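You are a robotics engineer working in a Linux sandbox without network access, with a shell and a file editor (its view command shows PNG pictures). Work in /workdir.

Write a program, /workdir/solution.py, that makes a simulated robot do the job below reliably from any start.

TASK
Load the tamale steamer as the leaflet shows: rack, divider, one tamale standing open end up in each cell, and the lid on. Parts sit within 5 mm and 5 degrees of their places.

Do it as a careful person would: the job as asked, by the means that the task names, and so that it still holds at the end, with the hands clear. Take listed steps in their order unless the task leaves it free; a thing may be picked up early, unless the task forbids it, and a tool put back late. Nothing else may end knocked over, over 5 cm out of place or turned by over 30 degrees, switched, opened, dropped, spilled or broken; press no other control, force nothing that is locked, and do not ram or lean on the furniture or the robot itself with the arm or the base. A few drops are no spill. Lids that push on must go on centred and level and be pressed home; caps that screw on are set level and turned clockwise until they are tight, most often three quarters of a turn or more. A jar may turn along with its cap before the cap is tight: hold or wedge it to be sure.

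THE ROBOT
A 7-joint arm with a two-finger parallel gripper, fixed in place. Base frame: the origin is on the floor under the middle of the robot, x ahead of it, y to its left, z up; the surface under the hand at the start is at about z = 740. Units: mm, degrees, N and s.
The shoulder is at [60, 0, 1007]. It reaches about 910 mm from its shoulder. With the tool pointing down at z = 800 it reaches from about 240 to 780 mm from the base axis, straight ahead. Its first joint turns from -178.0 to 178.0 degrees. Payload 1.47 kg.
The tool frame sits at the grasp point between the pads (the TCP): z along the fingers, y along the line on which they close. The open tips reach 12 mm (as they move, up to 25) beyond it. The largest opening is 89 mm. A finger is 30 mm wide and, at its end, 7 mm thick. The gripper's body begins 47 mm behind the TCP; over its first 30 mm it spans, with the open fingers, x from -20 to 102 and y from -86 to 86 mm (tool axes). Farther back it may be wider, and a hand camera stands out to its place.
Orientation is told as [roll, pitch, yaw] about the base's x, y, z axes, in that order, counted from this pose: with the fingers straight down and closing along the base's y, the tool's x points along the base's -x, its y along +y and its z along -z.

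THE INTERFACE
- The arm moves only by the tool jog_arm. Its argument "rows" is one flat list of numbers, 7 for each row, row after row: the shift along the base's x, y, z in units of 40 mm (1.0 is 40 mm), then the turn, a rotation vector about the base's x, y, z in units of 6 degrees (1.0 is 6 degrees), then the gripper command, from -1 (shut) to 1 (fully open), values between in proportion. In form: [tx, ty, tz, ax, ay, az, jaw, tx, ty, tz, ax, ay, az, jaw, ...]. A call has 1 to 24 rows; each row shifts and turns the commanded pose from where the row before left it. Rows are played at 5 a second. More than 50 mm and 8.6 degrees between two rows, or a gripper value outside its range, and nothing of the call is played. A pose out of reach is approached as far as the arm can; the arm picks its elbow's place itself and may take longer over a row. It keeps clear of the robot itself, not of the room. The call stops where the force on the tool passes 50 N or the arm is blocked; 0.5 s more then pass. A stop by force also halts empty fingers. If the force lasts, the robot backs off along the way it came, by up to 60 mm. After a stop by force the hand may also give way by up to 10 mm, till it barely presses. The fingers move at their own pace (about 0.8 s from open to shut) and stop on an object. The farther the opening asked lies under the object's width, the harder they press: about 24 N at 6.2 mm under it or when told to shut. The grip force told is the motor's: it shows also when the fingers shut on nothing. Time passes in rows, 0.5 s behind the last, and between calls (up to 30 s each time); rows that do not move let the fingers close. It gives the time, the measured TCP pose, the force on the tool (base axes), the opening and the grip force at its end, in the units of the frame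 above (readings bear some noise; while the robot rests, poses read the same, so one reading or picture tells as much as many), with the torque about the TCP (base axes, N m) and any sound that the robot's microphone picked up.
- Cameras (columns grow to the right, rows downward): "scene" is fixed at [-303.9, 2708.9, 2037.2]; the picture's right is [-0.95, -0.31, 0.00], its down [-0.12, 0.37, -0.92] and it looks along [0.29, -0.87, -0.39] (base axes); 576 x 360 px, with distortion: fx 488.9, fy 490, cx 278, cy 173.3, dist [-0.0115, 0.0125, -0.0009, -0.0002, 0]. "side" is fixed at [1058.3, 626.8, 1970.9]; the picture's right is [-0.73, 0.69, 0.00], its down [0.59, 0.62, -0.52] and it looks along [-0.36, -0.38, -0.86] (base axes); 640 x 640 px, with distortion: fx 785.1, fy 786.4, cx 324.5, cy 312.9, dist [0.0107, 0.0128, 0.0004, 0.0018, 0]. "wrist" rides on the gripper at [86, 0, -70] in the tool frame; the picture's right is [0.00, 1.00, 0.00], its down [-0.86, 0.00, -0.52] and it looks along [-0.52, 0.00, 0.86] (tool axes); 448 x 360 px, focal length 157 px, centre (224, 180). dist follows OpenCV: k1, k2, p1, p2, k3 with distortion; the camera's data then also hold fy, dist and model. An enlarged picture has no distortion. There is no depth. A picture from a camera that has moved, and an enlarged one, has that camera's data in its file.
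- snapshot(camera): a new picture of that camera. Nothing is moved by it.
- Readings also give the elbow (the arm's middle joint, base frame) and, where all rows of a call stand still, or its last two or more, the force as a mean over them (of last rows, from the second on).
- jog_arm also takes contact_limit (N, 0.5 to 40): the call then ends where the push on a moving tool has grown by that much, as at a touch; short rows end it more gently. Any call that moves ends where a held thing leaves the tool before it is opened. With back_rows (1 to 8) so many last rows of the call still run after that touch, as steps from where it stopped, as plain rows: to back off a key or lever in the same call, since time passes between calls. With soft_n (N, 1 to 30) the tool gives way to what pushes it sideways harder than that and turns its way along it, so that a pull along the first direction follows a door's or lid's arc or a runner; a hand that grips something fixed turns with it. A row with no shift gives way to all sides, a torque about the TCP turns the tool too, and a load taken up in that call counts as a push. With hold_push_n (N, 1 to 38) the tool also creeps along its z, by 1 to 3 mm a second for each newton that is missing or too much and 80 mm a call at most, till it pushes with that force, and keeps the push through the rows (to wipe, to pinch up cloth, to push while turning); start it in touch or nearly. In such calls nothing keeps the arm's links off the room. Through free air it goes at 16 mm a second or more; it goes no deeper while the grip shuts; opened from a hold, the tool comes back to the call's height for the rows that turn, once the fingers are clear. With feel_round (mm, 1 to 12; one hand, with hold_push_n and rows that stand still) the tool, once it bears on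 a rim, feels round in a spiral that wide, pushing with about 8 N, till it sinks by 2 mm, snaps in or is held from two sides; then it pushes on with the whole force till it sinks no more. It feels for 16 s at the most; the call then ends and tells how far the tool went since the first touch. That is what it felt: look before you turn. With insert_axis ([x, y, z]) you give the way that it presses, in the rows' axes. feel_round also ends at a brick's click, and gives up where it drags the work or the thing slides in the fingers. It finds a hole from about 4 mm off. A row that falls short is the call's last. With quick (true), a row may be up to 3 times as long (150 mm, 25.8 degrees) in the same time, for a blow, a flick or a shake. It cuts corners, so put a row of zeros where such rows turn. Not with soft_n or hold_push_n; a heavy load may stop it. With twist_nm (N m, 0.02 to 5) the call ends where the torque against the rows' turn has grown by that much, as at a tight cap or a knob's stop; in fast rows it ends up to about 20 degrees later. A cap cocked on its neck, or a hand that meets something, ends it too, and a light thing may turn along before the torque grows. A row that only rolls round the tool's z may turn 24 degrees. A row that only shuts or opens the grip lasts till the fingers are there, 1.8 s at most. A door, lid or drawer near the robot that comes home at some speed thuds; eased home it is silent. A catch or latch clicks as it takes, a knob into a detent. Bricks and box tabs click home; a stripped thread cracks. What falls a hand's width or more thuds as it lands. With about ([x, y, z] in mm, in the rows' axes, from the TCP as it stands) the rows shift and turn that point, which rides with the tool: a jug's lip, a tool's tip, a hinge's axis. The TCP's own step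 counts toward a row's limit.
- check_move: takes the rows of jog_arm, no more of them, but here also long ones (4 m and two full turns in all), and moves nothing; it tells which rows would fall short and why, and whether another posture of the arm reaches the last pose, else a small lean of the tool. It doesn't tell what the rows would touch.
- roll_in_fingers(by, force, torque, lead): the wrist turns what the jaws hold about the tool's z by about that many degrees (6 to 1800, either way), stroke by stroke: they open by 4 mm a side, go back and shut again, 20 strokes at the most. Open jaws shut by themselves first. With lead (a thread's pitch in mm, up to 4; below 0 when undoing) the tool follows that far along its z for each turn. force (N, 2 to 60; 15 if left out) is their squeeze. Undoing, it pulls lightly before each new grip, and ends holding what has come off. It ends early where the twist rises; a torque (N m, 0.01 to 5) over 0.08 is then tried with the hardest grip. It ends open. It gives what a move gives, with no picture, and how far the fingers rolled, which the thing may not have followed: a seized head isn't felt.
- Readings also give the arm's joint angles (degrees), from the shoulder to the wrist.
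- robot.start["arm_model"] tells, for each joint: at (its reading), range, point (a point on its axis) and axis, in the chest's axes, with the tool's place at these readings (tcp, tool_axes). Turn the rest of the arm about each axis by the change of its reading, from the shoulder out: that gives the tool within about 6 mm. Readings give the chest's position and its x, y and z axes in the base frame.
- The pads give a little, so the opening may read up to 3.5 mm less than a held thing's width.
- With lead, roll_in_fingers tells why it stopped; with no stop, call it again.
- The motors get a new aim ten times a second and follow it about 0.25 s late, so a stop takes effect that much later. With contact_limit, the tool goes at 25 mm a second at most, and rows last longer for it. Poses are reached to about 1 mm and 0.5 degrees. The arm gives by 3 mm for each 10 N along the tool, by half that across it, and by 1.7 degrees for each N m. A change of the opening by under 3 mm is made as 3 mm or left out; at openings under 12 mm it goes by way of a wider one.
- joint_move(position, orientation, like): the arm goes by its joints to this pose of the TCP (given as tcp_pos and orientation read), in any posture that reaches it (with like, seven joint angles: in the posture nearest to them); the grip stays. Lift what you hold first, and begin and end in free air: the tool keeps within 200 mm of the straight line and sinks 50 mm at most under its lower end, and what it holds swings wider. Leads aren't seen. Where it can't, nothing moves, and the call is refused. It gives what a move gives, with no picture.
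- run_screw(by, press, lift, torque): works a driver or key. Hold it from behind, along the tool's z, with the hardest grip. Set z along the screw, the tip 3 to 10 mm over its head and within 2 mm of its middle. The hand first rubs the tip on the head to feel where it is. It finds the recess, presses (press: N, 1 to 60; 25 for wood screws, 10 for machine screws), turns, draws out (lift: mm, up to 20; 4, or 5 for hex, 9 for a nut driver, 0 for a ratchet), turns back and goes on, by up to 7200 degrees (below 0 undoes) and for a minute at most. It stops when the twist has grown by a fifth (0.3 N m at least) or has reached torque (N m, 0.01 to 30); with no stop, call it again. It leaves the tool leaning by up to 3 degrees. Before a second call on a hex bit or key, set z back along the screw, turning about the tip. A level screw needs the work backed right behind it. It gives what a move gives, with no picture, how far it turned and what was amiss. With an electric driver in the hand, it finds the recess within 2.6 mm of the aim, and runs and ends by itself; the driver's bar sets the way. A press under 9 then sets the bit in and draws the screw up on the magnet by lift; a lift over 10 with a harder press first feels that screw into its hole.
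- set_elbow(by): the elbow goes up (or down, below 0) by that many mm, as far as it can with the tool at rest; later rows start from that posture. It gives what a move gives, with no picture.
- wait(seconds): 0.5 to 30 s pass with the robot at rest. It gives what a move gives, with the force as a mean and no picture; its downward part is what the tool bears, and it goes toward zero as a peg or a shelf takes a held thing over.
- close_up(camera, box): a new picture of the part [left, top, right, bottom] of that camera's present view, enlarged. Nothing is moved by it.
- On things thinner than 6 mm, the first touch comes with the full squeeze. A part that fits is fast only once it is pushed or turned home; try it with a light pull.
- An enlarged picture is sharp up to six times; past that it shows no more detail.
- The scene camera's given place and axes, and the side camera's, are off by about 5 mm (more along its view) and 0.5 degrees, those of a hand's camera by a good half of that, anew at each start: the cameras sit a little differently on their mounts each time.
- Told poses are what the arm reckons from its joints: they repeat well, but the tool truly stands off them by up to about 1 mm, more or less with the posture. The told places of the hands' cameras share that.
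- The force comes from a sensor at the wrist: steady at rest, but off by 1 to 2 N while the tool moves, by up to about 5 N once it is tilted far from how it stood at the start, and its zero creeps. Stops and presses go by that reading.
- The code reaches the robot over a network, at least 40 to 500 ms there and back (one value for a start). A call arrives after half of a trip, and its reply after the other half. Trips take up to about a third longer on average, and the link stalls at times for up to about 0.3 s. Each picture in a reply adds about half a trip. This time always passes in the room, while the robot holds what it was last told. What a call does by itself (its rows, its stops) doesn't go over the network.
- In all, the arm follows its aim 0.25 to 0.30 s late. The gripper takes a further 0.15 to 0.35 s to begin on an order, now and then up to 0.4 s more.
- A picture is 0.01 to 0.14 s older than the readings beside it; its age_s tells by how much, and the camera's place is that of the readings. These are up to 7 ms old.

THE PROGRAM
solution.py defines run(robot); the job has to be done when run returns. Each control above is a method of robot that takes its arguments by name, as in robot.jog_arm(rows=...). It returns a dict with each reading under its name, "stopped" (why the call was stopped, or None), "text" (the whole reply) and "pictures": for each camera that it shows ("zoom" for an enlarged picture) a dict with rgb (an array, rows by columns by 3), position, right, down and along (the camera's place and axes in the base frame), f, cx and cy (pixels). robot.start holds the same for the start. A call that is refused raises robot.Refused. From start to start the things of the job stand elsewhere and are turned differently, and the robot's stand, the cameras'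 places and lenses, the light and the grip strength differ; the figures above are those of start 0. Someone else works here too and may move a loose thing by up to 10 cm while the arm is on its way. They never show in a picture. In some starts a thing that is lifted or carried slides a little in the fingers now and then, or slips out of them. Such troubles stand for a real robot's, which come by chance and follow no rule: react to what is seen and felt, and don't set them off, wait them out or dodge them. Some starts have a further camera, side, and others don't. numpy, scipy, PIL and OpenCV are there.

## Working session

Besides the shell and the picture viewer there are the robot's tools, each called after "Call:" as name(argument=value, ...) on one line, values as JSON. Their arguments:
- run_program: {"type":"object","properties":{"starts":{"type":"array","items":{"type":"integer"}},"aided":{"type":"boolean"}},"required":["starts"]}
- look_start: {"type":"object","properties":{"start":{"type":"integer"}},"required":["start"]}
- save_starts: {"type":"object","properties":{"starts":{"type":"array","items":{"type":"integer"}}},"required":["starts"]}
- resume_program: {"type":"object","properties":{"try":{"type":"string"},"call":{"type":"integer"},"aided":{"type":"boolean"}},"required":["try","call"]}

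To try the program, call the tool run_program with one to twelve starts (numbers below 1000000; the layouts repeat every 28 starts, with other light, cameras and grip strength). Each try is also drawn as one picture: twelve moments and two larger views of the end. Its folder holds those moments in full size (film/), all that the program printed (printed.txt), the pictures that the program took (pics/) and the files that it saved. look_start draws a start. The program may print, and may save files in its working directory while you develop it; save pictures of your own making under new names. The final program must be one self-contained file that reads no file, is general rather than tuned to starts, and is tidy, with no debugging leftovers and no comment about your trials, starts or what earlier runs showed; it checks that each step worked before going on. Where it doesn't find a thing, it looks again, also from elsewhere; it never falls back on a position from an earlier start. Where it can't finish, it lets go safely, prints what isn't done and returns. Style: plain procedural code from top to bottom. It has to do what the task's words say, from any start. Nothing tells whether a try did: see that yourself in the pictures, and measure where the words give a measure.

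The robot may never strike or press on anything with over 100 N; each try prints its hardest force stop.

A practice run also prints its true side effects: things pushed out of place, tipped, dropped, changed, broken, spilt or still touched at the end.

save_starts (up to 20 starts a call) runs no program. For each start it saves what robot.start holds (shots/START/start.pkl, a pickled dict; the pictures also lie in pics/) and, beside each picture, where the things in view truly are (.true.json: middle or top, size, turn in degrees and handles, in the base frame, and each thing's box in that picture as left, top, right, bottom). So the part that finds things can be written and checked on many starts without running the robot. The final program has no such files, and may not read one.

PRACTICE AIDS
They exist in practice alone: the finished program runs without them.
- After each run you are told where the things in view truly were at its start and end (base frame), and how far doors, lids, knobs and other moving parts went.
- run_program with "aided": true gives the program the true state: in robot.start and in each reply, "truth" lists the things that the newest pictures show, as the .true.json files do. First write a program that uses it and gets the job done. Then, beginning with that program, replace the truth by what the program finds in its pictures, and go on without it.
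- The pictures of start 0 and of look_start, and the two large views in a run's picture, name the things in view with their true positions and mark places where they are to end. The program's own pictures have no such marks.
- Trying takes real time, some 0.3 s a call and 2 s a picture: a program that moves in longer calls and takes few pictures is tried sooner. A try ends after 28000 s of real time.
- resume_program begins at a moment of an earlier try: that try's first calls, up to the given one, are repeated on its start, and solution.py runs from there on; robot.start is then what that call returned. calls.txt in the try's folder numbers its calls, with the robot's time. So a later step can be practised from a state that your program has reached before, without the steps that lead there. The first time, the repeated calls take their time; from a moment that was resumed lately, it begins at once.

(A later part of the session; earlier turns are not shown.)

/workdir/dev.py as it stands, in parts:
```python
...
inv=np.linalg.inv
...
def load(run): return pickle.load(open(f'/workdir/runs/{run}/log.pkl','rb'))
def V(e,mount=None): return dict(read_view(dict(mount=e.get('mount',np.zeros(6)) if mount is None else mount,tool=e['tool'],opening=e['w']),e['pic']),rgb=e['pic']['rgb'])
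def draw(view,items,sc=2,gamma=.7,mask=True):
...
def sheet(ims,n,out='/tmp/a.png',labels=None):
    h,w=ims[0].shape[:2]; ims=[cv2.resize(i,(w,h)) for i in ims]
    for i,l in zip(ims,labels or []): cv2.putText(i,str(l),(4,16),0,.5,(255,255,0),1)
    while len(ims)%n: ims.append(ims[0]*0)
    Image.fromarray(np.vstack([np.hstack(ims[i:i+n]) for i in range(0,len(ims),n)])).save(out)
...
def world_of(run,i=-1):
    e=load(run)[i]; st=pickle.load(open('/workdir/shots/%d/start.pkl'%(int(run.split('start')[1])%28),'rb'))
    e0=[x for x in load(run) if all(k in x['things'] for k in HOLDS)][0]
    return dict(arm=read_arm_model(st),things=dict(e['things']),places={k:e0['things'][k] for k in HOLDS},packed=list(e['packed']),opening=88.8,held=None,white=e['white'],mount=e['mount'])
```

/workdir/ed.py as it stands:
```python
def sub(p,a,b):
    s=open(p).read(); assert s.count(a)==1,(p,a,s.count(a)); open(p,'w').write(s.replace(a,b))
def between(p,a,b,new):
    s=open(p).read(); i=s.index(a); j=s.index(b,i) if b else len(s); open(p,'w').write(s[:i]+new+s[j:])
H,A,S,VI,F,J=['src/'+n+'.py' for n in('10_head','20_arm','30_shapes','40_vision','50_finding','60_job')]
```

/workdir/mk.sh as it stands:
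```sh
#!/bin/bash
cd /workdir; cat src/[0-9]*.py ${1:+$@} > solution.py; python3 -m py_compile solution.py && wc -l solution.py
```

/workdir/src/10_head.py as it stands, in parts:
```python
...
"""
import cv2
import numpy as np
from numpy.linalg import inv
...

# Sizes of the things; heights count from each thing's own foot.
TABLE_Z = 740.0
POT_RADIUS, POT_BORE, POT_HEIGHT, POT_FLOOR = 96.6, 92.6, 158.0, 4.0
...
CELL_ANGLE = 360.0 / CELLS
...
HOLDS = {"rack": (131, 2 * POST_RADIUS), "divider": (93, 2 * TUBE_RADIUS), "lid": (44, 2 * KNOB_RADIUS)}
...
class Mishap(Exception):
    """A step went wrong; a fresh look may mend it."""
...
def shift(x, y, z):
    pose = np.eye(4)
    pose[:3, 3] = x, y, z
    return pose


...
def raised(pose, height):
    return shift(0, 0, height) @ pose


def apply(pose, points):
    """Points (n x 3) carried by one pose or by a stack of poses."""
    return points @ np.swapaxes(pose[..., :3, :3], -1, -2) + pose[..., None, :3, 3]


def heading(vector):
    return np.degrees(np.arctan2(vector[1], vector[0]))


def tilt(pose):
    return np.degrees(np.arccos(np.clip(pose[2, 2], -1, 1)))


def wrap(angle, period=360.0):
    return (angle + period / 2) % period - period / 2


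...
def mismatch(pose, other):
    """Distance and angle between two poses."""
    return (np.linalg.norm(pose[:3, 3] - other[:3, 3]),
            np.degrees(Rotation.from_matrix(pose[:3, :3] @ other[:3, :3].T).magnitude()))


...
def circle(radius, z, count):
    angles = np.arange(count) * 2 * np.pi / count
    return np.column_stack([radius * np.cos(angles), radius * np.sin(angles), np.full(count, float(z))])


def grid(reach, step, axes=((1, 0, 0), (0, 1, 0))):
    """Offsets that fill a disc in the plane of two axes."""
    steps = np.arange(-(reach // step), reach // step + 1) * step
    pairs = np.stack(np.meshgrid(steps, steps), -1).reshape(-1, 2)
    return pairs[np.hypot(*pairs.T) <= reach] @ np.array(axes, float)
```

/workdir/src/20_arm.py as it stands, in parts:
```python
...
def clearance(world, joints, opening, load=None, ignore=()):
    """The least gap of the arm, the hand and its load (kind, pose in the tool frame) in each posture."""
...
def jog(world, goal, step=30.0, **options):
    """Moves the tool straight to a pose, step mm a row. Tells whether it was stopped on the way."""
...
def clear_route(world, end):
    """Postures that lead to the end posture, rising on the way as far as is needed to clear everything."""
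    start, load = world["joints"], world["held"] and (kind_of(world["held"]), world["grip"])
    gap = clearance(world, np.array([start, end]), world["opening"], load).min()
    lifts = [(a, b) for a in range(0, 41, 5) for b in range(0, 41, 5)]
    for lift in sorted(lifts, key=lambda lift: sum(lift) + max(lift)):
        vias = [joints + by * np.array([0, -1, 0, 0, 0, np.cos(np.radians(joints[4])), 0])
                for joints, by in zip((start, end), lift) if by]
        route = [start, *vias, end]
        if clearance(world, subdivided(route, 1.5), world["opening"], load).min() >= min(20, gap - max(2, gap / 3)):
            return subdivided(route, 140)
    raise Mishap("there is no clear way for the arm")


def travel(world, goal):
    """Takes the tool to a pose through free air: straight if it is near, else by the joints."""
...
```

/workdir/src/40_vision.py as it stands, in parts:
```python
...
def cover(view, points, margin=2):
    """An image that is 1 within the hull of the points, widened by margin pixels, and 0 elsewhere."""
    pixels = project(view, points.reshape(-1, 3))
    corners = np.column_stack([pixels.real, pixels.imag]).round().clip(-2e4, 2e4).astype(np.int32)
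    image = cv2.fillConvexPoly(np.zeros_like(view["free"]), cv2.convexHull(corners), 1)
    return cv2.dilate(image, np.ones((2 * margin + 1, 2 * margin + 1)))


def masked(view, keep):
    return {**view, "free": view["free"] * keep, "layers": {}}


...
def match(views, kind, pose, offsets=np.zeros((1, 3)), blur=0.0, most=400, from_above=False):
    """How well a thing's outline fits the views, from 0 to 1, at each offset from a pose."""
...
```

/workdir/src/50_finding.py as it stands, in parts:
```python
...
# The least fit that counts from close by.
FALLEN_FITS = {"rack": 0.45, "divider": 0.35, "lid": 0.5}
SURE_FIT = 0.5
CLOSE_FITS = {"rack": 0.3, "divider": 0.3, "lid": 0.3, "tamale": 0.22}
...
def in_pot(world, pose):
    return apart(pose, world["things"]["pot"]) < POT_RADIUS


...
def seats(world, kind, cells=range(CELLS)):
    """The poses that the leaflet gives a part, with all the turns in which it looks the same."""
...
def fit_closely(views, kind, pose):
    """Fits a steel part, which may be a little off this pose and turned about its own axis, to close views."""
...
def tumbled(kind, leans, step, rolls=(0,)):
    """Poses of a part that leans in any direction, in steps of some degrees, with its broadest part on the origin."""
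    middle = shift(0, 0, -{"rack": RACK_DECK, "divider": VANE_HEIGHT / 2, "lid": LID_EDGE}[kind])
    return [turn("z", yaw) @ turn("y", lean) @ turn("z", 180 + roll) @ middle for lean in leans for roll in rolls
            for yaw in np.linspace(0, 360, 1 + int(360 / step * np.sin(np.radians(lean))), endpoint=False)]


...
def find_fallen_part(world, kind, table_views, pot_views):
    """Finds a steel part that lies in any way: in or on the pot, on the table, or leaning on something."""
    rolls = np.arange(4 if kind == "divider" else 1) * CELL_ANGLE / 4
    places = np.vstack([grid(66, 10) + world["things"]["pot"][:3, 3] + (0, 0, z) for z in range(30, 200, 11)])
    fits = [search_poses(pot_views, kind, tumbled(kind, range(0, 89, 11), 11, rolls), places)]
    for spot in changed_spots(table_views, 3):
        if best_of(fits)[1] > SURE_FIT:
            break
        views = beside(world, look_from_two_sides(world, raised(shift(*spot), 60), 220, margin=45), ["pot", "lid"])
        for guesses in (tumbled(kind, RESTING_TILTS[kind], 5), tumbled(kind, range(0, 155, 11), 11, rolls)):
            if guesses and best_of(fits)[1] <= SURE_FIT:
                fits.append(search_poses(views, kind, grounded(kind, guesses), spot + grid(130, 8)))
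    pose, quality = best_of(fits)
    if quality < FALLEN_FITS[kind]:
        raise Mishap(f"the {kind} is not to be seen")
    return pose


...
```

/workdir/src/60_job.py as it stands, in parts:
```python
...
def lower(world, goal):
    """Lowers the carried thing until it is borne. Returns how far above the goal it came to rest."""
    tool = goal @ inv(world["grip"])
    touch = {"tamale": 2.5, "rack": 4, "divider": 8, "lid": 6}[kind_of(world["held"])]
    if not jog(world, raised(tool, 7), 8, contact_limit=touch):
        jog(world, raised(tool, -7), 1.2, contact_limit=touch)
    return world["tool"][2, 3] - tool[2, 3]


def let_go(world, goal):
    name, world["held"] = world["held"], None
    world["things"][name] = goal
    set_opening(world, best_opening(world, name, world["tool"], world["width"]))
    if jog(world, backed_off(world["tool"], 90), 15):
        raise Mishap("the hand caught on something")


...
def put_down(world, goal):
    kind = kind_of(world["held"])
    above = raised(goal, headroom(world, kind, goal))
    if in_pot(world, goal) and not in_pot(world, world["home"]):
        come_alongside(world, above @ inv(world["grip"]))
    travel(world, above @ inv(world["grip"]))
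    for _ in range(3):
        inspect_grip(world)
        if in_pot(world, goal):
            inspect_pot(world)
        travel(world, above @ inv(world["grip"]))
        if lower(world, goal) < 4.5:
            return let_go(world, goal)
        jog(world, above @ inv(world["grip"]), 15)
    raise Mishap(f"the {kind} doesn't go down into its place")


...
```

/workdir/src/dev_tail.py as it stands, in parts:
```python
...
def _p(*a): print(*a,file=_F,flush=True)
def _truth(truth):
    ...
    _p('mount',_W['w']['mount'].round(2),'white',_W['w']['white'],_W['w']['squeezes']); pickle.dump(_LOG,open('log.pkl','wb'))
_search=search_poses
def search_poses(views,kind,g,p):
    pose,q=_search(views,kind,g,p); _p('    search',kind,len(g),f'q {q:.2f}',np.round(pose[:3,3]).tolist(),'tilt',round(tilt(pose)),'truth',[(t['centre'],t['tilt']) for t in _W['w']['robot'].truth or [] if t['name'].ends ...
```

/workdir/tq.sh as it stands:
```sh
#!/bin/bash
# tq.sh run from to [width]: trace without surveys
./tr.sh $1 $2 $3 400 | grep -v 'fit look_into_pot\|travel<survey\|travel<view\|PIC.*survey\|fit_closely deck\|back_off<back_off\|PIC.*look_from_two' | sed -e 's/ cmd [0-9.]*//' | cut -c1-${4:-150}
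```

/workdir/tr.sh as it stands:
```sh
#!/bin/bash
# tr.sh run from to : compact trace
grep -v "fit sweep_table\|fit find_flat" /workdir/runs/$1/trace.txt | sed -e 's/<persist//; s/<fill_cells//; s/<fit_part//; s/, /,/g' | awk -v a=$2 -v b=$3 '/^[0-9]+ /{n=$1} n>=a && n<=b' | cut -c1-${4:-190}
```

```bash
cd /workdir && ./tq.sh 018_start9 36 900 200 | grep -n "DROP\|MISHAP\|search\|heard" | cut -c1-170 | head -90; grep -h "search divider" runs/01[5-8]_*/trace.txt | grep -v "truth \[\]" | cut -c1-150 | head -30
```

```text
4:DROP rack 124
7:MISHAP dropped
8:    search rack 184 q 0.20 [585.0,-2.0,885.0] tilt 2 truth [([577.0,-269.0,786.0],125)]
9:    search rack 59 q 0.67 [580.0,-209.0,827.0] tilt 126 truth [([577.0,-269.0,786.0],125)]
28:MISHAP the rack is not in the fingers as it should be
43:MISHAP the rack is not where it should be
44:    search rack 184 q 0.20 [585.0,-2.0,885.0] tilt 2 truth [([544.0,-257.0,786.0],125)]
45:    search rack 59 q 0.61 [548.0,-196.0,824.0] tilt 127 truth [([544.0,-257.0,786.0],125)]
63:MISHAP the rack is not in the fingers as it should be
78:MISHAP the rack is not where it should be
79:    search rack 184 q 0.20 [583.0,-2.0,725.0] tilt 3 truth [([510.0,-236.0,786.0],125)]
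80:    search rack 59 q 0.70 [507.0,-177.0,828.0] tilt 126 truth [([510.0,-236.0,786.0],125)]
119:DROP rack 46
122:MISHAP dropped
123:    search rack 184 q 0.78 [585.0,-2.0,740.0] tilt 0 truth [([585.0,-3.0,818.0],0)]
161:DROP divider 109
164:MISHAP dropped
165:    search divider 736 q 0.41 [584.0,3.0,748.0] tilt 79 truth [([289.0,-142.0,56.0],148)]
166:    search divider 114 q 0.29 [481.0,-73.0,829.0] tilt 84 truth [([289.0,-142.0,56.0],148)]
167:    search divider 1348 q 0.43 [363.0,-320.0,846.0] tilt 120 truth [([289.0,-142.0,56.0],148)]
168:    search divider 114 q 0.33 [531.0,-476.0,808.0] tilt 90 truth [([289.0,-142.0,56.0],148)]
169:    search divider 1348 q 0.52 [366.0,-438.0,847.0] tilt 121 truth [([289.0,-142.0,56.0],148)]
174:MISHAP the divider is not where it should be
175:    search divider 736 q 0.37 [609.0,-5.0,759.0] tilt 78 truth [([289.0,-142.0,56.0],148)]
176:    search divider 114 q 0.30 [440.0,-400.0,808.0] tilt 83 truth [([289.0,-142.0,56.0],148)]
177:    search divider 1348 q 0.51 [362.0,-410.0,846.0] tilt 119 truth [([289.0,-142.0,56.0],148)]
182:MISHAP the divider is not where it should be
183:    search divider 736 q 0.41 [586.0,-0.0,751.0] tilt 79 truth [([289.0,-142.0,56.0],148)]
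184:    search divider 114 q 0.29 [485.0,-88.0,816.0] tilt 83 truth [([289.0,-142.0,56.0],148)]
185:    search divider 1348 q 0.42 [364.0,-319.0,847.0] tilt 120 truth [([289.0,-142.0,56.0],148)]
186:    search divider 114 q 0.36 [432.0,-421.0,809.0] tilt 88 truth [([289.0,-142.0,56.0],148)]
187:    search divider 1348 q 0.51 [357.0,-458.0,837.0] tilt 119 truth [([289.0,-142.0,56.0],148)]
193:MISHAP the divider is not where it should be
194:    search divider 736 q 0.36 [608.0,-3.0,760.0] tilt 77 truth [([289.0,-142.0,56.0],148)]
195:    search divider 114 q 0.30 [439.0,-393.0,817.0] tilt 82 truth [([289.0,-142.0,56.0],148)]
196:    search divider 1348 q 0.52 [360.0,-407.0,849.0] tilt 118 truth [([289.0,-142.0,56.0],148)]
201:MISHAP the divider is not where it should be
202:    search divider 736 q 0.40 [585.0,4.0,752.0] tilt 78 truth [([289.0,-142.0,56.0],148)]
203:    search divider 114 q 0.28 [485.0,-85.0,808.0] tilt 84 truth [([289.0,-142.0,56.0],148)]
204:    search divider 1348 q 0.43 [363.0,-318.0,846.0] tilt 120 truth [([289.0,-142.0,56.0],148)]
205:    search divider 114 q 0.36 [432.0,-421.0,808.0] tilt 89 truth [([289.0,-142.0,56.0],148)]
206:    search divider 1348 q 0.50 [361.0,-438.0,845.0] tilt 119 truth [([289.0,-142.0,56.0],148)]
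212:MISHAP the divider is not where it should be
213:    search divider 736 q 0.38 [581.0,1.0,753.0] tilt 78 truth [([289.0,-142.0,56.0],148)]
214:    search divider 114 q 0.29 [440.0,-395.0,812.0] tilt 80 truth [([289.0,-142.0,56.0],148)]
215:    search divider 1348 q 0.52 [360.0,-406.0,849.0] tilt 118 truth [([289.0,-142.0,56.0],148)]
220:MISHAP the divider is not where it should be
221:    search divider 736 q 0.37 [610.0,1.0,749.0] tilt 78 truth [([289.0,-142.0,56.0],148)]
222:    search divider 114 q 0.28 [486.0,-88.0,816.0] tilt 83 truth [([289.0,-142.0,56.0],148)]
223:    search divider 1348 q 0.42 [357.0,-316.0,836.0] tilt 120 truth [([289.0,-142.0,56.0],148)]
224:    search divider 114 q 0.36 [433.0,-423.0,808.0] tilt 90 truth [([289.0,-142.0,56.0],148)]
225:    search divider 1348 q 0.50 [370.0,-449.0,854.0] tilt 121 truth [([289.0,-142.0,56.0],148)]
230:MISHAP the divider is not where it should be
231:    search divider 736 q 0.37 [555.0,-2.0,757.0] tilt 74 truth [([289.0,-142.0,56.0],148)]
232:    search divider 114 q 0.33 [435.0,-401.0,813.0] tilt 80 truth [([289.0,-142.0,56.0],148)]
233:    search divider 1348 q 0.51 [368.0,-395.0,858.0] tilt 119 truth [([289.0,-142.0,56.0],148)]
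238:MISHAP the divider is not where it should be
239:    search divider 736 q 0.39 [609.0,-4.0,758.0] tilt 78 truth [([289.0,-142.0,56.0],148)]
240:    search divider 114 q 0.29 [482.0,-84.0,833.0] tilt 83 truth [([289.0,-142.0,56.0],148)]
241:    search divider 1348 q 0.42 [366.0,-327.0,844.0] tilt 121 truth [([289.0,-142.0,56.0],148)]
242:    search divider 114 q 0.31 [262.0,-297.0,806.0] tilt 85 truth [([289.0,-142.0,56.0],148)]
243:    search divider 1348 q 0.50 [334.0,-429.0,842.0] tilt 107 truth [([289.0,-142.0,56.0],148)]
244:    search divider 114 q 0.13 [664.0,-149.0,837.0] tilt 139 truth [([289.0,-142.0,56.0],148)]
245:    search divider 1348 q 0.26 [662.0,-152.0,847.0] tilt 121 truth [([289.0,-142.0,56.0],148)]
250:MISHAP the divider is not where it should be
251:    search divider 736 q 0.39 [608.0,-1.0,762.0] tilt 78 truth [([289.0,-142.0,56.0],148)]
252:    search divider 114 q 0.34 [438.0,-400.0,809.0] tilt 79 truth [([289.0,-142.0,56.0],148)]
253:    search divider 1348 q 0.50 [368.0,-395.0,858.0] tilt 119 truth [([289.0,-142.0,56.0],148)]
258:MISHAP the divider is not where it should be
259:    search divider 736 q 0.38 [609.0,-5.0,758.0] tilt 78 truth [([289.0,-142.0,56.0],148)]
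260:    search divider 114 q 0.30 [485.0,-88.0,820.0] tilt 81 truth [([289.0,-142.0,56.0],148)]
261:    search divider 1348 q 0.43 [360.0,-318.0,841.0] tilt 120 truth [([289.0,-142.0,56.0],148)]
262:    search divider 114 q 0.69 [550.0,495.0,833.0] tilt 72 truth [([289.0,-142.0,56.0],148)]
267:MISHAP the divider is not where it should be
    search divider 736 q 0.38 [638.0, 112.0, 745.0] tilt 78 truth [([585.0, -274.0, 797.0], 162)]
    search divider 114 q 0.43 [590.0, -291.0, 838.0] tilt 154 truth [([585.0, -274.0, 797.0], 162)]
    search divider 1348 q 0.61 [589.0, -292.0, 845.0] tilt 161 truth [([585.0, -274.0, 797.0], 162)]
    search divider 736 q 0.69 [605.0, 79.0, 894.0] tilt 7 truth [([612.0, 87.0, 951.0], 6)]
    search divider 736 q 0.41 [584.0, 3.0, 748.0] tilt 79 truth [([289.0, -142.0, 56.0], 148)]
    search divider 114 q 0.29 [481.0, -73.0, 829.0] tilt 84 truth [([289.0, -142.0, 56.0], 148)]
    search divider 1348 q 0.43 [363.0, -320.0, 846.0] tilt 120 truth [([289.0, -142.0, 56.0], 148)]
    search divider 114 q 0.33 [531.0, -476.0, 808.0] tilt 90 truth [([289.0, -142.0, 56.0], 148)]
    search divider 1348 q 0.52 [366.0, -438.0, 847.0] tilt 121 truth [([289.0, -142.0, 56.0], 148)]
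    search divider 736 q 0.37 [609.0, -5.0, 759.0] tilt 78 truth [([289.0, -142.0, 56.0], 148)]
    search divider 114 q 0.30 [440.0, -400.0, 808.0] tilt 83 truth [([289.0, -142.0, 56.0], 148)]
    search divider 1348 q 0.51 [362.0, -410.0, 846.0] tilt 119 truth [([289.0, -142.0, 56.0], 148)]
    search divider 736 q 0.41 [586.0, -0.0, 751.0] tilt 79 truth [([289.0, -142.0, 56.0], 148)]
    search divider 114 q 0.29 [485.0, -88.0, 816.0] tilt 83 truth [([289.0, -142.0, 56.0], 148)]
    search divider 1348 q 0.42 [364.0, -319.0, 847.0] tilt 120 truth [([289.0, -142.0, 56.0], 148)]
    search divider 114 q 0.36 [432.0, -421.0, 809.0] tilt 88 truth [([289.0, -142.0, 56.0], 148)]
    search divider 1348 q 0.51 [357.0, -458.0, 837.0] tilt 119 truth [([289.0, -142.0, 56.0], 148)]
    search divider 736 q 0.36 [608.0, -3.0, 760.0] tilt 77 truth [([289.0, -142.0, 56.0], 148)]
    search divider 114 q 0.30 [439.0, -393.0, 817.0] tilt 82 truth [([289.0, -142.0, 56.0], 148)]
    search divider 1348 q 0.52 [360.0, -407.0, 849.0] tilt 118 truth [([289.0, -142.0, 56.0], 148)]
    search divider 736 q 0.40 [585.0, 4.0, 752.0] tilt 78 truth [([289.0, -142.0, 56.0], 148)]
    search divider 114 q 0.28 [485.0, -85.0, 808.0] tilt 84 truth [([289.0, -142.0, 56.0], 148)]
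    search divider 1348 q 0.43 [363.0, -318.0, 846.0] tilt 120 truth [([289.0, -142.0, 56.0], 148)]
    search divider 114 q 0.36 [432.0, -421.0, 808.0] tilt 89 truth [([289.0, -142.0, 56.0], 148)]
    search divider 1348 q 0.50 [361.0, -438.0, 845.0] tilt 119 truth [([289.0, -142.0, 56.0], 148)]
    search divider 736 q 0.38 [581.0, 1.0, 753.0] tilt 78 truth [([289.0, -142.0, 56.0], 148)]
    search divider 114 q 0.29 [440.0, -395.0, 812.0] tilt 80 truth [([289.0, -142.0, 56.0], 148)]
    search divider 1348 q 0.52 [360.0, -406.0, 849.0] tilt 118 truth [([289.0, -142.0, 56.0], 148)]
    search divider 736 q 0.37 [610.0, 1.0, 749.0] tilt 78 truth [([289.0, -142.0, 56.0], 148)]
    search divider 114 q 0.28 [486.0, -88.0, 816.0] tilt 83 truth [([289.0, -142.0, 56.0], 148)]
```

```bash
cd /workdir && ./tr.sh 018_start10 96 135 200 | cut -c1-175 | grep -v "fit " ; export OMP_NUM_THREADS=1; cat > /tmp/t.py <<'E'
exec(open('/workdir/dev.py').read())
L=load('018_start10'); ims=[];lab=[]
for i,e in enumerate(L):
    if 100<=e['n']<=150 and 'look_from' in e['tag']:
        ims.append(draw(V(e),[],.9,mask=False)); lab.append(f"{e['n']} {[t['centre'] for t in e['truth'] if t['name'].endswith(('rack','pot'))]}")
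print(lab)
sheet(ims[:12],4,labels=lab)
E
python3 /tmp/t.py
```

```text
96 PIC 26 survey<find_everything
97 193.4 travel<survey<find_everything [472.0,80.9,1190.4] [0.1,15.1,-168.8] F [0.0,-0.1,-0.2] w 88.8 0.0 cmd 88.8 q [11,-20,0,105,0,80,0] 
98 PIC 27 survey<find_everything
99 195.5 travel<survey<find_everything [434.2,-190.5,1189.8] [-0.1,14.9,153.1] F [0.2,-0.3,0.1] w 88.8 0.0 cmd 88.8 q [-26,-20,-1,105,0,80,0] 
100 PIC 28 survey<find_everything
101 204.9 travel<view_from_above<look_from_two_sides [442.1,49.8,1088.3] [-0.1,0.2,105.2] F [0.2,0.0,0.0] w 88.8 0.0 cmd 88.8 q [6,-18,1,115,0,83,82] 
102 PIC 29 look_from_two_sides<look_into_pot<find_everything
103 207.8 travel<view_from_above<look_from_two_sides [445.6,0.9,1088.4] [0.0,0.0,-179.9] F [0.1,0.1,-0.2] w 88.8 0.1 cmd 88.8 q [0,-18,0,115,0,83,0] 
104 210.3 travel<view_from_above<look_from_two_sides [442.4,-47.7,1088.4] [0.0,0.1,-105.0] F [0.2,0.0,-0.1] w 88.8 0.1 cmd 88.8 q [-6,-18,-1,115,0,83,-82] 
105 PIC 30 look_from_two_sides<look_into_pot<find_everything
    search rack 184 q 0.15 [456.0,2.0,884.0] tilt 3 truth [([498.0,-72.0,949.0],0)]
106 220.1 travel<view_from_above<look_from_two_sides [491.9,-54.6,1057.3] [0.1,-0.2,173.4] F [0.2,0.0,0.1] w 88.8 0.0 cmd 88.8 q [-9,-8,2,111,0,77,-1] 
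107 222.6 travel<view_from_above<look_from_two_sides [538.5,-60.7,1020.6] [0.4,0.1,92.1] F [-0.2,-0.1,0.3] w 88.8 0.3 cmd 88.8 q [-11,1,4,107,0,72,81] 
108 PIC 31 look_from_two_sides<find_fallen_part<find_everything
109 225.5 travel<view_from_above<look_from_two_sides [530.1,-108.7,1020.3] [0.1,-0.1,167.2] F [0.0,0.1,0.0] w 88.8 0.0 cmd 88.8 q [-14,1,1,107,0,72,0] 
110 228.0 travel<view_from_above<look_from_two_sides [516.8,-154.6,1020.3] [0.1,0.2,-118.0] F [0.3,0.0,-0.1] w 88.8 0.0 cmd 88.8 q [-17,1,-2,107,0,72,-81] 
111 PIC 32 look_from_two_sides<find_fallen_part<find_everything
    search rack 59 q 0.17 [449.0,-132.0,822.0] tilt 129 truth [([493.0,-73.0,949.0],0)]
    search rack 337 q 0.28 [502.0,-67.0,889.0] tilt 155 truth [([493.0,-73.0,949.0],0)]
112 244.4 travel<view_from_above<look_from_two_sides [529.7,-173.4,1020.6] [0.0,-0.1,159.9] F [0.1,0.1,-0.2] w 88.8 0.0 cmd 88.8 q [-16,4,-4,103,0,73,0] 
113 246.9 travel<view_from_above<look_from_two_sides [540.4,-191.4,1019.7] [0.1,0.2,78.1] F [0.0,0.0,0.0] w 88.8 0.1 cmd 88.8 q [-21,8,-1,99,0,73,80] 
114 PIC 33 look_from_two_sides<find_fallen_part<find_everything
115 249.8 travel<view_from_above<look_from_two_sides [520.8,-235.8,1019.8] [0.2,0.2,153.0] F [0.1,0.1,-0.1] w 88.8 0.0 cmd 88.8 q [-27,8,0,99,0,73,0] 
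116 252.3 travel<view_from_above<look_from_two_sides [495.8,-277.9,1019.7] [0.2,0.1,-132.3] F [0.3,0.1,0.1] w 88.8 0.0 cmd 88.8 q [-33,7,0,99,0,73,-80] 
117 PIC 34 look_from_two_sides<find_fallen_part<find_everything
    search rack 59 q 0.14 [596.0,-329.0,833.0] tilt 129 truth [([493.0,-73.0,949.0],0)]
    search rack 337 q 0.22 [653.0,-248.0,819.0] tilt 102 truth [([493.0,-73.0,949.0],0)]
118 269.3 travel<view_from_above<look_from_two_sides [565.2,-117.0,1019.7] [0.1,0.0,167.1] F [0.3,-0.1,-0.1] w 88.8 0.0 cmd 88.8 q [-18,8,5,99,-1,73,0] 
119 271.8 travel<view_from_above<look_from_two_sides [576.3,57.9,1019.9] [0.0,-0.2,106.2] F [0.4,0.0,-0.1] w 88.8 0.1 cmd 88.8 q [4,8,2,98,0,74,80] 
120 PIC 35 look_from_two_sides<find_fallen_part<find_everything
121 274.7 travel<view_from_above<look_from_two_sides [579.3,9.2,1019.9] [-0.3,0.1,-179.0] F [0.3,0.2,-0.3] w 88.8 0.0 cmd 88.8 q [-3,8,4,99,0,73,0] 
122 277.2 travel<view_from_above<look_from_two_sides [578.4,-39.3,1019.8] [0.0,0.1,-103.9] F [0.1,0.2,-0.4] w 88.8 0.1 cmd 88.8 q [-10,8,6,98,-1,74,-80] 
123 PIC 36 look_from_two_sides<find_fallen_part<find_everything
    search rack 59 q 0.42 [490.0,-18.0,818.0] tilt 127 truth [([493.0,-73.0,949.0],0)]
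    search rack 337 q 0.41 [501.0,-31.0,837.0] tilt 122 truth [([493.0,-73.0,949.0],0)]
MISHAP the rack is not to be seen
124 292.9 jog<back_off<back_off [578.5,-39.1,1019.8] [0.0,0.1,-103.9] F [0.2,0.1,-0.5] w 88.8 0.0 cmd 88.8 q [-10,8,6,98,-1,74,-80] 
125 294.3 set_opening<back_off<back_off [578.5,-39.1,1019.8] [0.0,0.1,-103.9] F [0.2,0.2,-0.3] w 88.8 0.0 cmd 88.8 q [-10,8,6,98,-1,74,-80] 
126 296.8 travel<survey<find_everything [501.6,234.6,1189.7] [0.2,14.8,-151.8] F [0.4,0.0,-0.2] w 88.8 0.0 cmd 88.8 q [24,-5,4,90,0,80,0] 
127 PIC 37 survey<find_everything
128 299.5 travel<survey<find_everything [558.2,-42.0,1190.3] [0.1,14.8,175.2] F [0.4,-0.1,-0.1] w 88.8 0.0 cmd 88.8 q [-5,-5,0,90,0,80,0] 
129 PIC 38 survey<find_everything
130 301.6 travel<survey<find_everything [424.8,-340.3,1189.5] [-0.2,14.9,137.0] F [0.3,-0.4,0.1] w 88.8 0.0 cmd 88.8 q [-40,-5,-3,90,0,80,0] 
131 PIC 39 survey<find_everything
132 309.5 travel<view_from_above<look_from_two_sides [441.7,51.8,1087.8] [-0.1,0.1,105.6] F [0.5,0.0,-0.2] w 88.8 0.0 cmd 88.8 q [6,-18,1,116,0,82,82] 
133 PIC 40 look_from_two_sides<look_into_pot<find_everything
134 313.2 travel<view_from_above<look_from_two_sides [445.1,3.3,1087.9] [-0.1,0.0,-179.7] F [0.2,0.0,-0.2] w 88.8 0.0 cmd 88.8 q [0,-18,0,115,0,83,0] 
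135 315.7 travel<view_from_above<look_from_two_sides [442.0,-46.3,1087.6] [-0.2,-0.1,-104.5] F [0.3,0.2,-0.2] w 88.8 0.0 cmd 88.8 q [-4,-18,-2,115,-1,83,-82] 
['102 [[456.0, 0.0, 819.0], [498.0, -72.0, 949.0]]', '105 [[456.0, 0.0, 819.0], [498.0, -72.0, 949.0]]', '108 [[456.0, 0.0, 819.0], [501.0, -70.0, 949.0]]', '111 [[456.0, 0.0, 819.0], [493.0, -73.0, 949.0]]', '114 [[456.0, 0.0, 819.0], [493.0, -73.0, 949.0]]', '117 [[456.0, 0.0, 819.0], [493.0, -73.0, 949.0]]', '120 [[456.0, 0.0, 819.0], [493.0, -73.0, 949.0]]', '123 [[456.0, 0.0, 819.0], [493.0, -73.0, 949.0]]', '133 [[456.0, 0.0, 819.0], [493.0, -73.0, 949.0]]', '136 [[456.0, 0.0, 819.0], [493.0, -73.0, 949.0]]', '139 [[456.0, 0.0, 819.0], [493.0, -73.0, 949.0]]', '142 [[455.0, 0.0, 819.0], [546.0, -186.0, 786.0]]', '145 [[455.0, 0.0, 819.0], [546.0, -186.0, 786.0]]', '148 [[455.0, 0.0, 819.0], [546.0, -186.0, 786.0]]']
```

View /tmp/a.png

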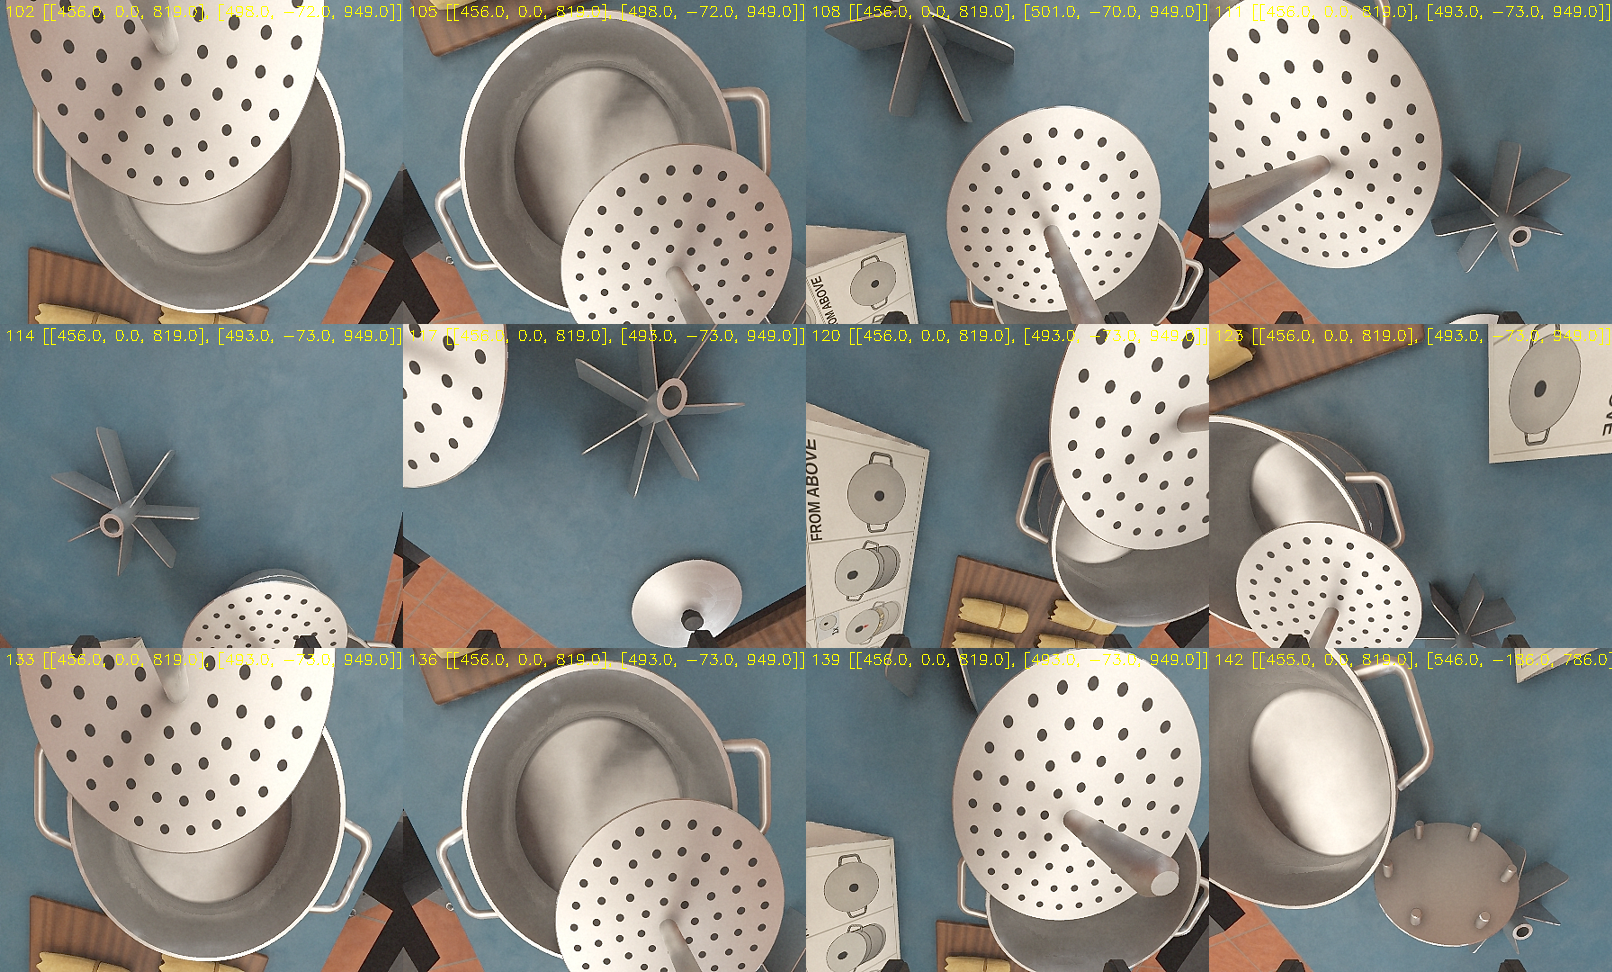

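```bash
cd /workdir && ./tq.sh 018_start10 143 200 185 ; cat > /tmp/t.py <<'E'
exec(open('/workdir/dev.py').read())
L=load('018_start10'); last=None
for i,e in enumerate(L):
    s=[(t['name'].split()[-1],t['centre'],t['yaw']) for t in e['truth'] if t['name'].endswith(('pot'))]
    if s!=last and s: print(e['n'],s); last=s
E
python3 /tmp/t.py; ls runs/018_start10; cat runs/018_start10/*.txt | grep -i "moved\|someone\|pushed" | head
```

```text
    search rack 59 q 0.69 [569.0,-129.0,825.0] tilt 126 truth [([546.0,-186.0,786.0],125)]
    plan rack ([423.0,-300.0,829.0],'tilt',125,'lean',90) 0.9s
149 367.2 travel<move [514.1,-235.9,946.4] [-36.1,2.8,156.2] F [0.6,-0.2,-0.7] w 88.8 0.0 q [-40,15,-2,106,37,74,-35] 
150 PIC 46 inspect<move
    fit fit_closely rack q 0.58 [569.3,-124.3,828.4] err [80.3,82.4,-0.1] yaw -132.7 tilt 127.7/125 0.2s
    plan rack ([423.0,-300.0,829.0],'tilt',125,'lean',90) 0.7s
151 369.4 jog<travel<pick_up [512.7,-233.2,946.1] [-37.6,2.8,155.1] F [0.5,-0.3,-0.7] w 88.8 0.0 q [-40,14,-2,107,39,74,-35] 
152 371.6 set_opening<pick_up<move [512.8,-233.3,946.2] [-37.6,2.8,155.1] F [0.5,-0.2,-0.7] w 32.9 0.0 q [-40,15,-2,107,39,74,-35] 
153 375.7 jog<take_hold<pick_up [535.8,-189.9,883.0] [-37.6,2.8,155.1] F [0.5,-0.4,-0.5] w 32.9 0.1 q [-36,18,0,113,43,62,-37] 
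154 377.6 set_opening<take_hold<pick_up [535.5,-190.5,883.4] [-37.0,2.9,155.1] F [0.5,-1.1,0.9] w 3.1 23.1 q [-36,18,0,113,42,62,-37] 
155 379.2 jog<pick_up<move [536.3,-190.4,933.1] [-37.9,2.7,155.1] F [0.8,-0.4,-2.3] w 2.9 23.1 q [-36,14,0,111,41,68,-33] 
156 381.5 travel<put_down<move [360.3,-331.8,968.2] [-40.8,-21.8,111.2] F [0.6,-0.3,-1.7] w 2.9 23.6 q [-66,7,-2,115,42,82,-6] 
157 383.3 travel<put_down<move [358.9,-343.1,927.4] [-39.6,-24.1,108.5] F [0.8,-0.4,-1.8] w 2.9 23.4 q [-66,12,-2,115,42,78,-7] 
158 PIC 47 inspect_grip<put_down<move
    fit inspect_grip rack q 0.57 [423.4,-299.2,879.8] err [119.1,-15.0,-1.6] yaw -162.2 tilt 125.6/125 0.1s
    fit inspect_grip rack q 0.58 [423.9,-298.7,879.5] err [119.5,-14.4,-2.0] yaw -162.3 tilt 125.6/125 0.1s
MISHAP a place is out of the arm's reach
160 388.7 travel<put_down<back_off [475.1,-140.6,916.7] [-59.2,46.9,106.1] F [0.7,-0.4,-1.1] w 2.9 23.0 q [-25,-16,2,160,154,36,-125] 
161 389.7 travel<put_down<back_off [480.1,-133.3,894.4] [-60.1,45.3,106.3] F [0.4,-0.8,-1.2] w 2.9 22.7 q [-25,-11,2,160,154,41,-125] 
162 PIC 48 inspect_grip<put_down<back_off
    fit inspect_grip rack q 0.60 [569.6,-123.8,879.0] err [45.9,-0.3,-2.6] yaw -42.6 tilt 127.6/127 0.1s
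    fit inspect_grip rack q 0.60 [570.2,-123.8,878.8] err [46.4,-0.3,-2.8] yaw -42.6 tilt 127.6/127 0.1s
163 391.3 jog<travel<put_down [480.4,-135.1,894.9] [-59.2,44.8,107.5] F [1.1,-0.9,-1.5] w 2.9 23.3 q [-25,-11,1,160,152,40,-124] 
164 393.8 jog<lower<put_down [479.5,-135.5,852.0] [-59.1,44.8,107.5] F [0.6,-0.5,-1.2] w 2.9 22.7 q [-26,-2,1,160,155,48,-130] 
165 396.1 jog<lower<put_down [480.5,-135.4,845.7] [-59.2,45.2,107.5] F [0.6,-0.4,0.8] w 3.1 23.1 q [-26,0,0,160,155,50,-131] stopped in row 8: the force on the tool changed by as much a
166 398.1 set_opening<let_go<put_down [479.6,-135.0,846.0] [-59.0,44.5,107.6] F [0.4,-0.5,0.2] w 32.9 0.0 q [-26,0,0,160,155,50,-130] 
167 400.4 jog<let_go<put_down [458.1,-185.6,917.3] [-59.1,43.8,107.6] F [0.5,-0.8,0.0] w 32.9 0.1 q [-29,-15,-5,159,134,38,-112] 
    plan rack ([423.0,-300.0,829.0],'tilt',125,'lean',90) 0.7s
181 431.1 travel<move [515.3,-228.8,951.8] [-35.3,1.8,153.8] F [0.6,-0.2,-0.7] w 88.8 0.0 q [-40,13,-1,107,37,72,-31] 
182 PIC 54 inspect<move
    fit fit_closely rack q 0.67 [572.2,-126.6,830.1] err [49.9,-0.4,1.7] yaw -48.4 tilt 125.1/125 0.2s
    plan rack ([423.0,-300.0,829.0],'tilt',125,'lean',90) 0.7s
183 434.6 jog<travel<pick_up [531.7,-236.4,954.2] [-35.3,-2.7,156.7] F [0.6,-0.2,-0.6] w 88.8 0.1 q [-40,20,-1,96,34,80,-28] 
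184 436.5 set_opening<pick_up<move [531.7,-236.4,954.0] [-35.3,-2.7,156.7] F [0.6,-0.2,-0.6] w 33.1 0.1 q [-40,20,-1,96,34,80,-28] 
185 440.4 jog<take_hold<pick_up [547.4,-191.7,888.9] [-35.3,-2.8,156.7] F [0.7,0.0,-0.6] w 33.1 0.2 q [-36,22,1,105,36,68,-29] 
186 442.5 set_opening<take_hold<pick_up [547.1,-192.7,888.4] [-35.2,-2.8,156.7] F [0.8,-0.2,-0.5] w 2.9 22.4 q [-36,22,1,105,36,68,-29] 
187 444.1 jog<pick_up<move [547.0,-192.4,938.1] [-35.2,-2.8,156.7] F [0.8,-0.1,-1.8] w 2.9 22.8 q [-36,18,1,102,35,74,-26] 
188 445.1 travel<put_down<move [539.5,-179.3,982.4] [-36.1,-1.1,158.8] F [0.6,-0.2,-1.8] w 2.9 23.3 q [-36,13,1,102,35,78,-25] 
189 446.7 travel<put_down<move [359.6,-343.5,927.4] [-39.2,-24.0,108.4] F [0.8,0.0,-1.8] w 2.9 23.3 q [-66,12,-2,115,42,78,-6] 
190 PIC 55 inspect_grip<put_down<move
    fit inspect_grip rack q 0.50 [423.5,-298.8,879.2] err [58.4,-61.4,1.7] yaw -89.0 tilt 125.4/125 0.1s
    fit inspect_grip rack q 0.54 [425.5,-294.1,876.5] err [60.4,-56.7,-0.9] yaw -89.0 tilt 125.4/125 0.1s
191 448.3 jog<travel<put_down [359.3,-344.3,928.1] [-39.2,-23.9,108.5] F [0.8,0.0,-1.6] w 2.9 23.6 q [-66,12,-2,115,42,78,-7] 
192 450.7 jog<lower<put_down [360.0,-344.1,884.3] [-39.2,-23.9,108.5] F [0.6,-0.5,-1.5] w 2.9 23.7 q [-66,16,-2,117,43,74,-10] 
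193 453.2 jog<lower<put_down [360.1,-345.1,878.2] [-39.3,-24.1,108.5] F [1.1,-0.4,-0.2] w 2.9 23.9 q [-66,17,-2,117,44,74,-11] stopped in row 9: the force on the tool changed by as much
194 455.2 set_opening<let_go<put_down [360.1,-345.1,878.2] [-39.3,-24.1,108.5] F [0.9,-0.3,-0.4] w 32.9 0.1 q [-66,17,-2,117,44,74,-11] 
195 457.4 jog<let_go<put_down [307.7,-344.7,951.6] [-39.3,-24.1,108.5] F [0.9,-0.2,-0.4] w 32.9 0.0 q [-69,8,-6,116,39,84,-9] 
    plan rack ([423.0,-300.0,740.0],'tilt',0,'lean',80) 0.3s
196 459.6 travel<move [291.8,-314.2,902.8] [-13.0,-49.2,10.8] F [0.8,0.0,0.5] w 32.9 0.0 q [-70,-17,-2,156,76,46,44] 
197 460.7 travel<move [277.0,-299.1,836.5] [-0.1,-45.4,0.1] F [0.6,-0.3,0.2] w 32.9 0.1 q [-69,-7,-3,156,76,44,44] 
198 PIC 56 inspect<move
    fit fit_closely rack q 0.37 [425.3,-286.6,828.5] err [51.8,-52.3,0.0] yaw -77.0 tilt 123.6/125 0.1s
    plan rack ([423.0,-300.0,740.0],'tilt',0,'lean',80) 0.2s
199 462.8 jog<travel<pick_up [280.0,-302.2,839.8] [6.0,-43.4,1.5] F [0.9,-0.5,0.1] w 32.9 0.0 q [-70,-3,-4,151,65,49,51] 
200 464.5 set_opening<pick_up<move [280.2,-302.2,839.9] [6.0,-43.4,1.5] F [0.9,-0.3,0.2] w 43.9 0.0 q [-70,-3,-4,151,65,49,51] 
3 [('pot', [456.0, 0.0, 819.0], 1.0)]
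142 [('pot', [455.0, 0.0, 819.0], 1.0)]
162 [('pot', [413.0, 37.0, 819.0], 23.0)]
calls.txt
film
film.png
log.pkl
pics
printed.txt
solution.py
trace.txt
```

```bash
cd /workdir && cat > /tmp/e.py <<'E'
exec(open('ed.py').read())
sub(H,'import cv2\n','import warnings\n\nimport cv2\n')
sub(H,'# Sizes of the things;','warnings.filterwarnings("ignore", "Gimbal lock")\n\n# Sizes of the things;')
sub(A,'''    gap = clearance(world, np.array([start, end]), world["opening"], load).min()
    lifts''','''    gaps = clearance(world, np.array([start, end]), world["opening"], load)
    if gaps[1] < -8:
        raise Mishap("there is no room for the hand")
    least = min(20, gaps.min() - max(2, gaps.min() / 3))
    lifts''')
sub(A,'.min() >= min(20, gap - max(2, gap / 3)):','.min() >= least:')
sub(F,'"divider": 0.35, "lid": 0.5}\nSURE_FIT = 0.5','"divider": 0.45, "lid": 0.5}\nSURE_FIT = 0.55')
sub(F,'''    places = np.vstack([grid(66, 10) + world["things"]["pot"][:3, 3] + (0, 0, z) for z in range(30, 200, 11)])
''','''    places = np.vstack([grid(66 if z < 140 else 110, 10) + world["things"]["pot"][:3, 3] + (0, 0, z)
                        for z in range(30, 200, 11)])
''')
sub(F,'raised(shift(*spot), 60), 220, margin=45)','raised(shift(*spot), 60), 270, margin=35)')
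sub(J,'''    travel(world, above @ inv(world["grip"]))
    for _ in range(3):
''','''    travel(world, above @ inv(world["grip"]))
    if kind in HOLDS and not in_pot(world, goal):
        lower(world, goal)
        return let_go(world, goal)
    for _ in range(3):
''')
sub(J,'jog(world, raised(tool, -7), 1.2,','jog(world, raised(tool, -12), 1.2,')
sub('src/dev_tail.py','''_search=search_poses''','''_fit_part=fit_part
def fit_part(world,name):
    if name=='lid':
        T=_truth(world['robot'].truth); W={'things':T}
        for n,p in T.items():
            if n in('pot','lid') or 'pot' not in T: continue
            if n=='rack' or n=='divider': s=min(seats(W,n),key=lambda s:mismatch(p,s)[1]); m=mismatch(p,s)
            else:
                s=min(seats(W,'tamale'),key=lambda s:sum(mismatch(p,s))); m=(mismatch(p,s)[0],wrap(heading(p[:,0])-heading(s[:,0]),180),tilt(p))
            _p('TRUE',n,np.round(m,1).tolist())
    return _fit_part(world,name)
_search=search_poses''')
E
python3 /tmp/e.py && ./mk.sh src/dev_tail.py && export OMP_NUM_THREADS=1 && cat > /tmp/t.py <<'E'
exec(open('/workdir/dev.py').read())
L=load('018_start10'); w=world_of('018_start10',30)
for a,b in((29,30),(40,41)):
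    t=time.time(); views=[V(L[a]),V(L[b])]
    places = np.vstack([grid(66 if z < 140 else 110, 10) + w["things"]["pot"][:3, 3] + (0, 0, z) for z in range(30, 200, 11)])
    p,q=search_poses(views,'rack',tumbled('rack',range(0,89,11),11),places); print(p[:3,3],tilt(p),q,time.time()-t)
E
python3 /tmp/t.py
```

```text
1521 solution.py
[498.67 -72.15 872.64] 0.23636946124096175 0.74730235 8.950204610824585
[365.7  -48.4  915.84] 63.07077570962496 0.2739669 8.51125168800354
```

```bash
cd /workdir && export OMP_NUM_THREADS=1 && cat > /tmp/t.py <<'E'
exec(open('/workdir/dev.py').read())
def off_rim(pot,view):
    outer,inner=[cover(view, apply(pot, circle(r, POT_HEIGHT, 72)), 0) for r in (POT_RADIUS+3,POT_BORE-3)]
    return masked(view,1-outer+inner)
import re
for run in sorted(glob.glob('/workdir/runs/01[4-8]_*')):
    run=run.split('/')[-1]
    try: L=load(run)
    except: continue
    for i,e in enumerate(L[:-1]):
        if 'look_into_pot' in e['tag'] and 'look_into_pot' in L[i+1]['tag']:
            for kind in ('rack','divider'):
                t=[t for t in e['truth'] if t['name'].endswith(kind)]
                if kind in e['things'] or not t or np.hypot(*(np.array(t[0]['centre'][:2])-e['things']['pot'][:2,3]))>120: continue
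                pot=e['things']['pot']; views=[V(L[i]),V(L[i+1])]
                places = np.vstack([grid(66 if z < 140 else 110, 10) + pot[:3, 3] + (0, 0, z) for z in range(30, 200, 11)])
                G=tumbled(kind,range(0,89,11),11,np.arange(4 if kind == "divider" else 1) * CELL_ANGLE / 4)
                out=[]
                for vs in (views,[off_rim(pot,v) for v in views]):
                    p,q=search_poses(vs,kind,G,places); out.append((p[:3,3].round(),round(tilt(p)),round(float(q),2)))
                print(run,i,kind,t[0]['centre'],t[0]['tilt'],out,flush=True)
E
python3 /tmp/t.py
```

```text
018_start10 29 rack [498.0, -72.0, 949.0] 0 [(array([499., -72., 873.]), 0, 0.75), (array([499., -73., 872.]), 1, 0.74)]
018_start10 40 rack [493.0, -73.0, 949.0] 0 [(array([454., -85., 934.]), 65, 0.26), (array([452.,  88., 910.]), 61, 0.26)]
018_start3 65 rack [608.0, 87.0, 949.0] 11 [(array([605.,  72., 875.]), 11, 0.81), (array([604.,  72., 875.]), 11, 0.8)]
018_start3 93 divider [612.0, 87.0, 951.0] 6 [(array([605.,  79., 894.]), 7, 0.69), (array([605.,  79., 894.]), 7, 0.71)]
018_start9 61 rack [585.0, -3.0, 818.0] 0 [(array([585.,  -2., 740.]), 0, 0.78), (array([585.,  -2., 740.]), 0, 0.78)]
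```

```bash
cd /workdir && export OMP_NUM_THREADS=1 && cat > /tmp/t.py <<'E'
exec(open('/workdir/dev.py').read())
L=load('018_start10')
for i in (29,40):
    e=L[i]; pot=e['things']['pot']; views=[V(L[i]),V(L[i+1])]; print(pot[:3,3])
    places = np.vstack([grid(66 if z < 140 else 110, 10) + pot[:3, 3] + (0, 0, z) for z in range(30, 200, 11)])
    G=tumbled('rack',range(0,89,11),11)
    blur = 4 * views[0]["f"] / np.linalg.norm(places.mean(0) - views[0]["camera"][:3, 3])
    S=np.array([match(views,'deck',g,places,blur,64,from_above=True) for g in G])
    print(blur,np.sort(S.max(1))[::-1][[0,5,12,23]],S[0].max(),places[S[0].argmax()],(S.max(1)>S[0].max()).sum())
    T=shift(493 if i==40 else 498,-73,872)
    for b in (blur,blur/2,1): print(match(views,'deck',T,grid(6,1),b,64,from_above=True).max(),match(views,'deck',T,grid(6,1),b,64).max())
    print(fit_closely(views,'rack',T))
E
python3 /tmp/t.py
```

```text
[455.37   1.36 740.  ]
5.28250249084065 [0.29 0.24 0.22 0.21] 0.28413773 [455.37   1.36 913.  ] 1
0.28730762 0.2788144
0.4790083 0.4470729
0.6736298 0.6169212
(array([[  1.  ,  -0.01,  -0.  , 498.72],
       [  0.01,   1.  ,  -0.  , -72.21],
       [  0.  ,   0.  ,   1.  , 872.53],
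       [  0.  ,   0.  ,   0.  ,   1.  ]]), np.float32(0.7495885))
[454.95   1.91 740.  ]
5.239443938321192 [0.3  0.24 0.23 0.2 ] 0.28014433 [454.95   1.91 913.  ] 1
0.29238772 0.2798798
0.48365918 0.45493522
0.68102646 0.6351842
(array([[  1.  ,   0.01,  -0.  , 493.47],
       [ -0.01,   1.  ,  -0.  , -73.29],
       [  0.  ,   0.  ,   1.  , 872.36],
       [  0.  ,   0.  ,   0.  ,   1.  ]]), np.float32(0.74209064))
```

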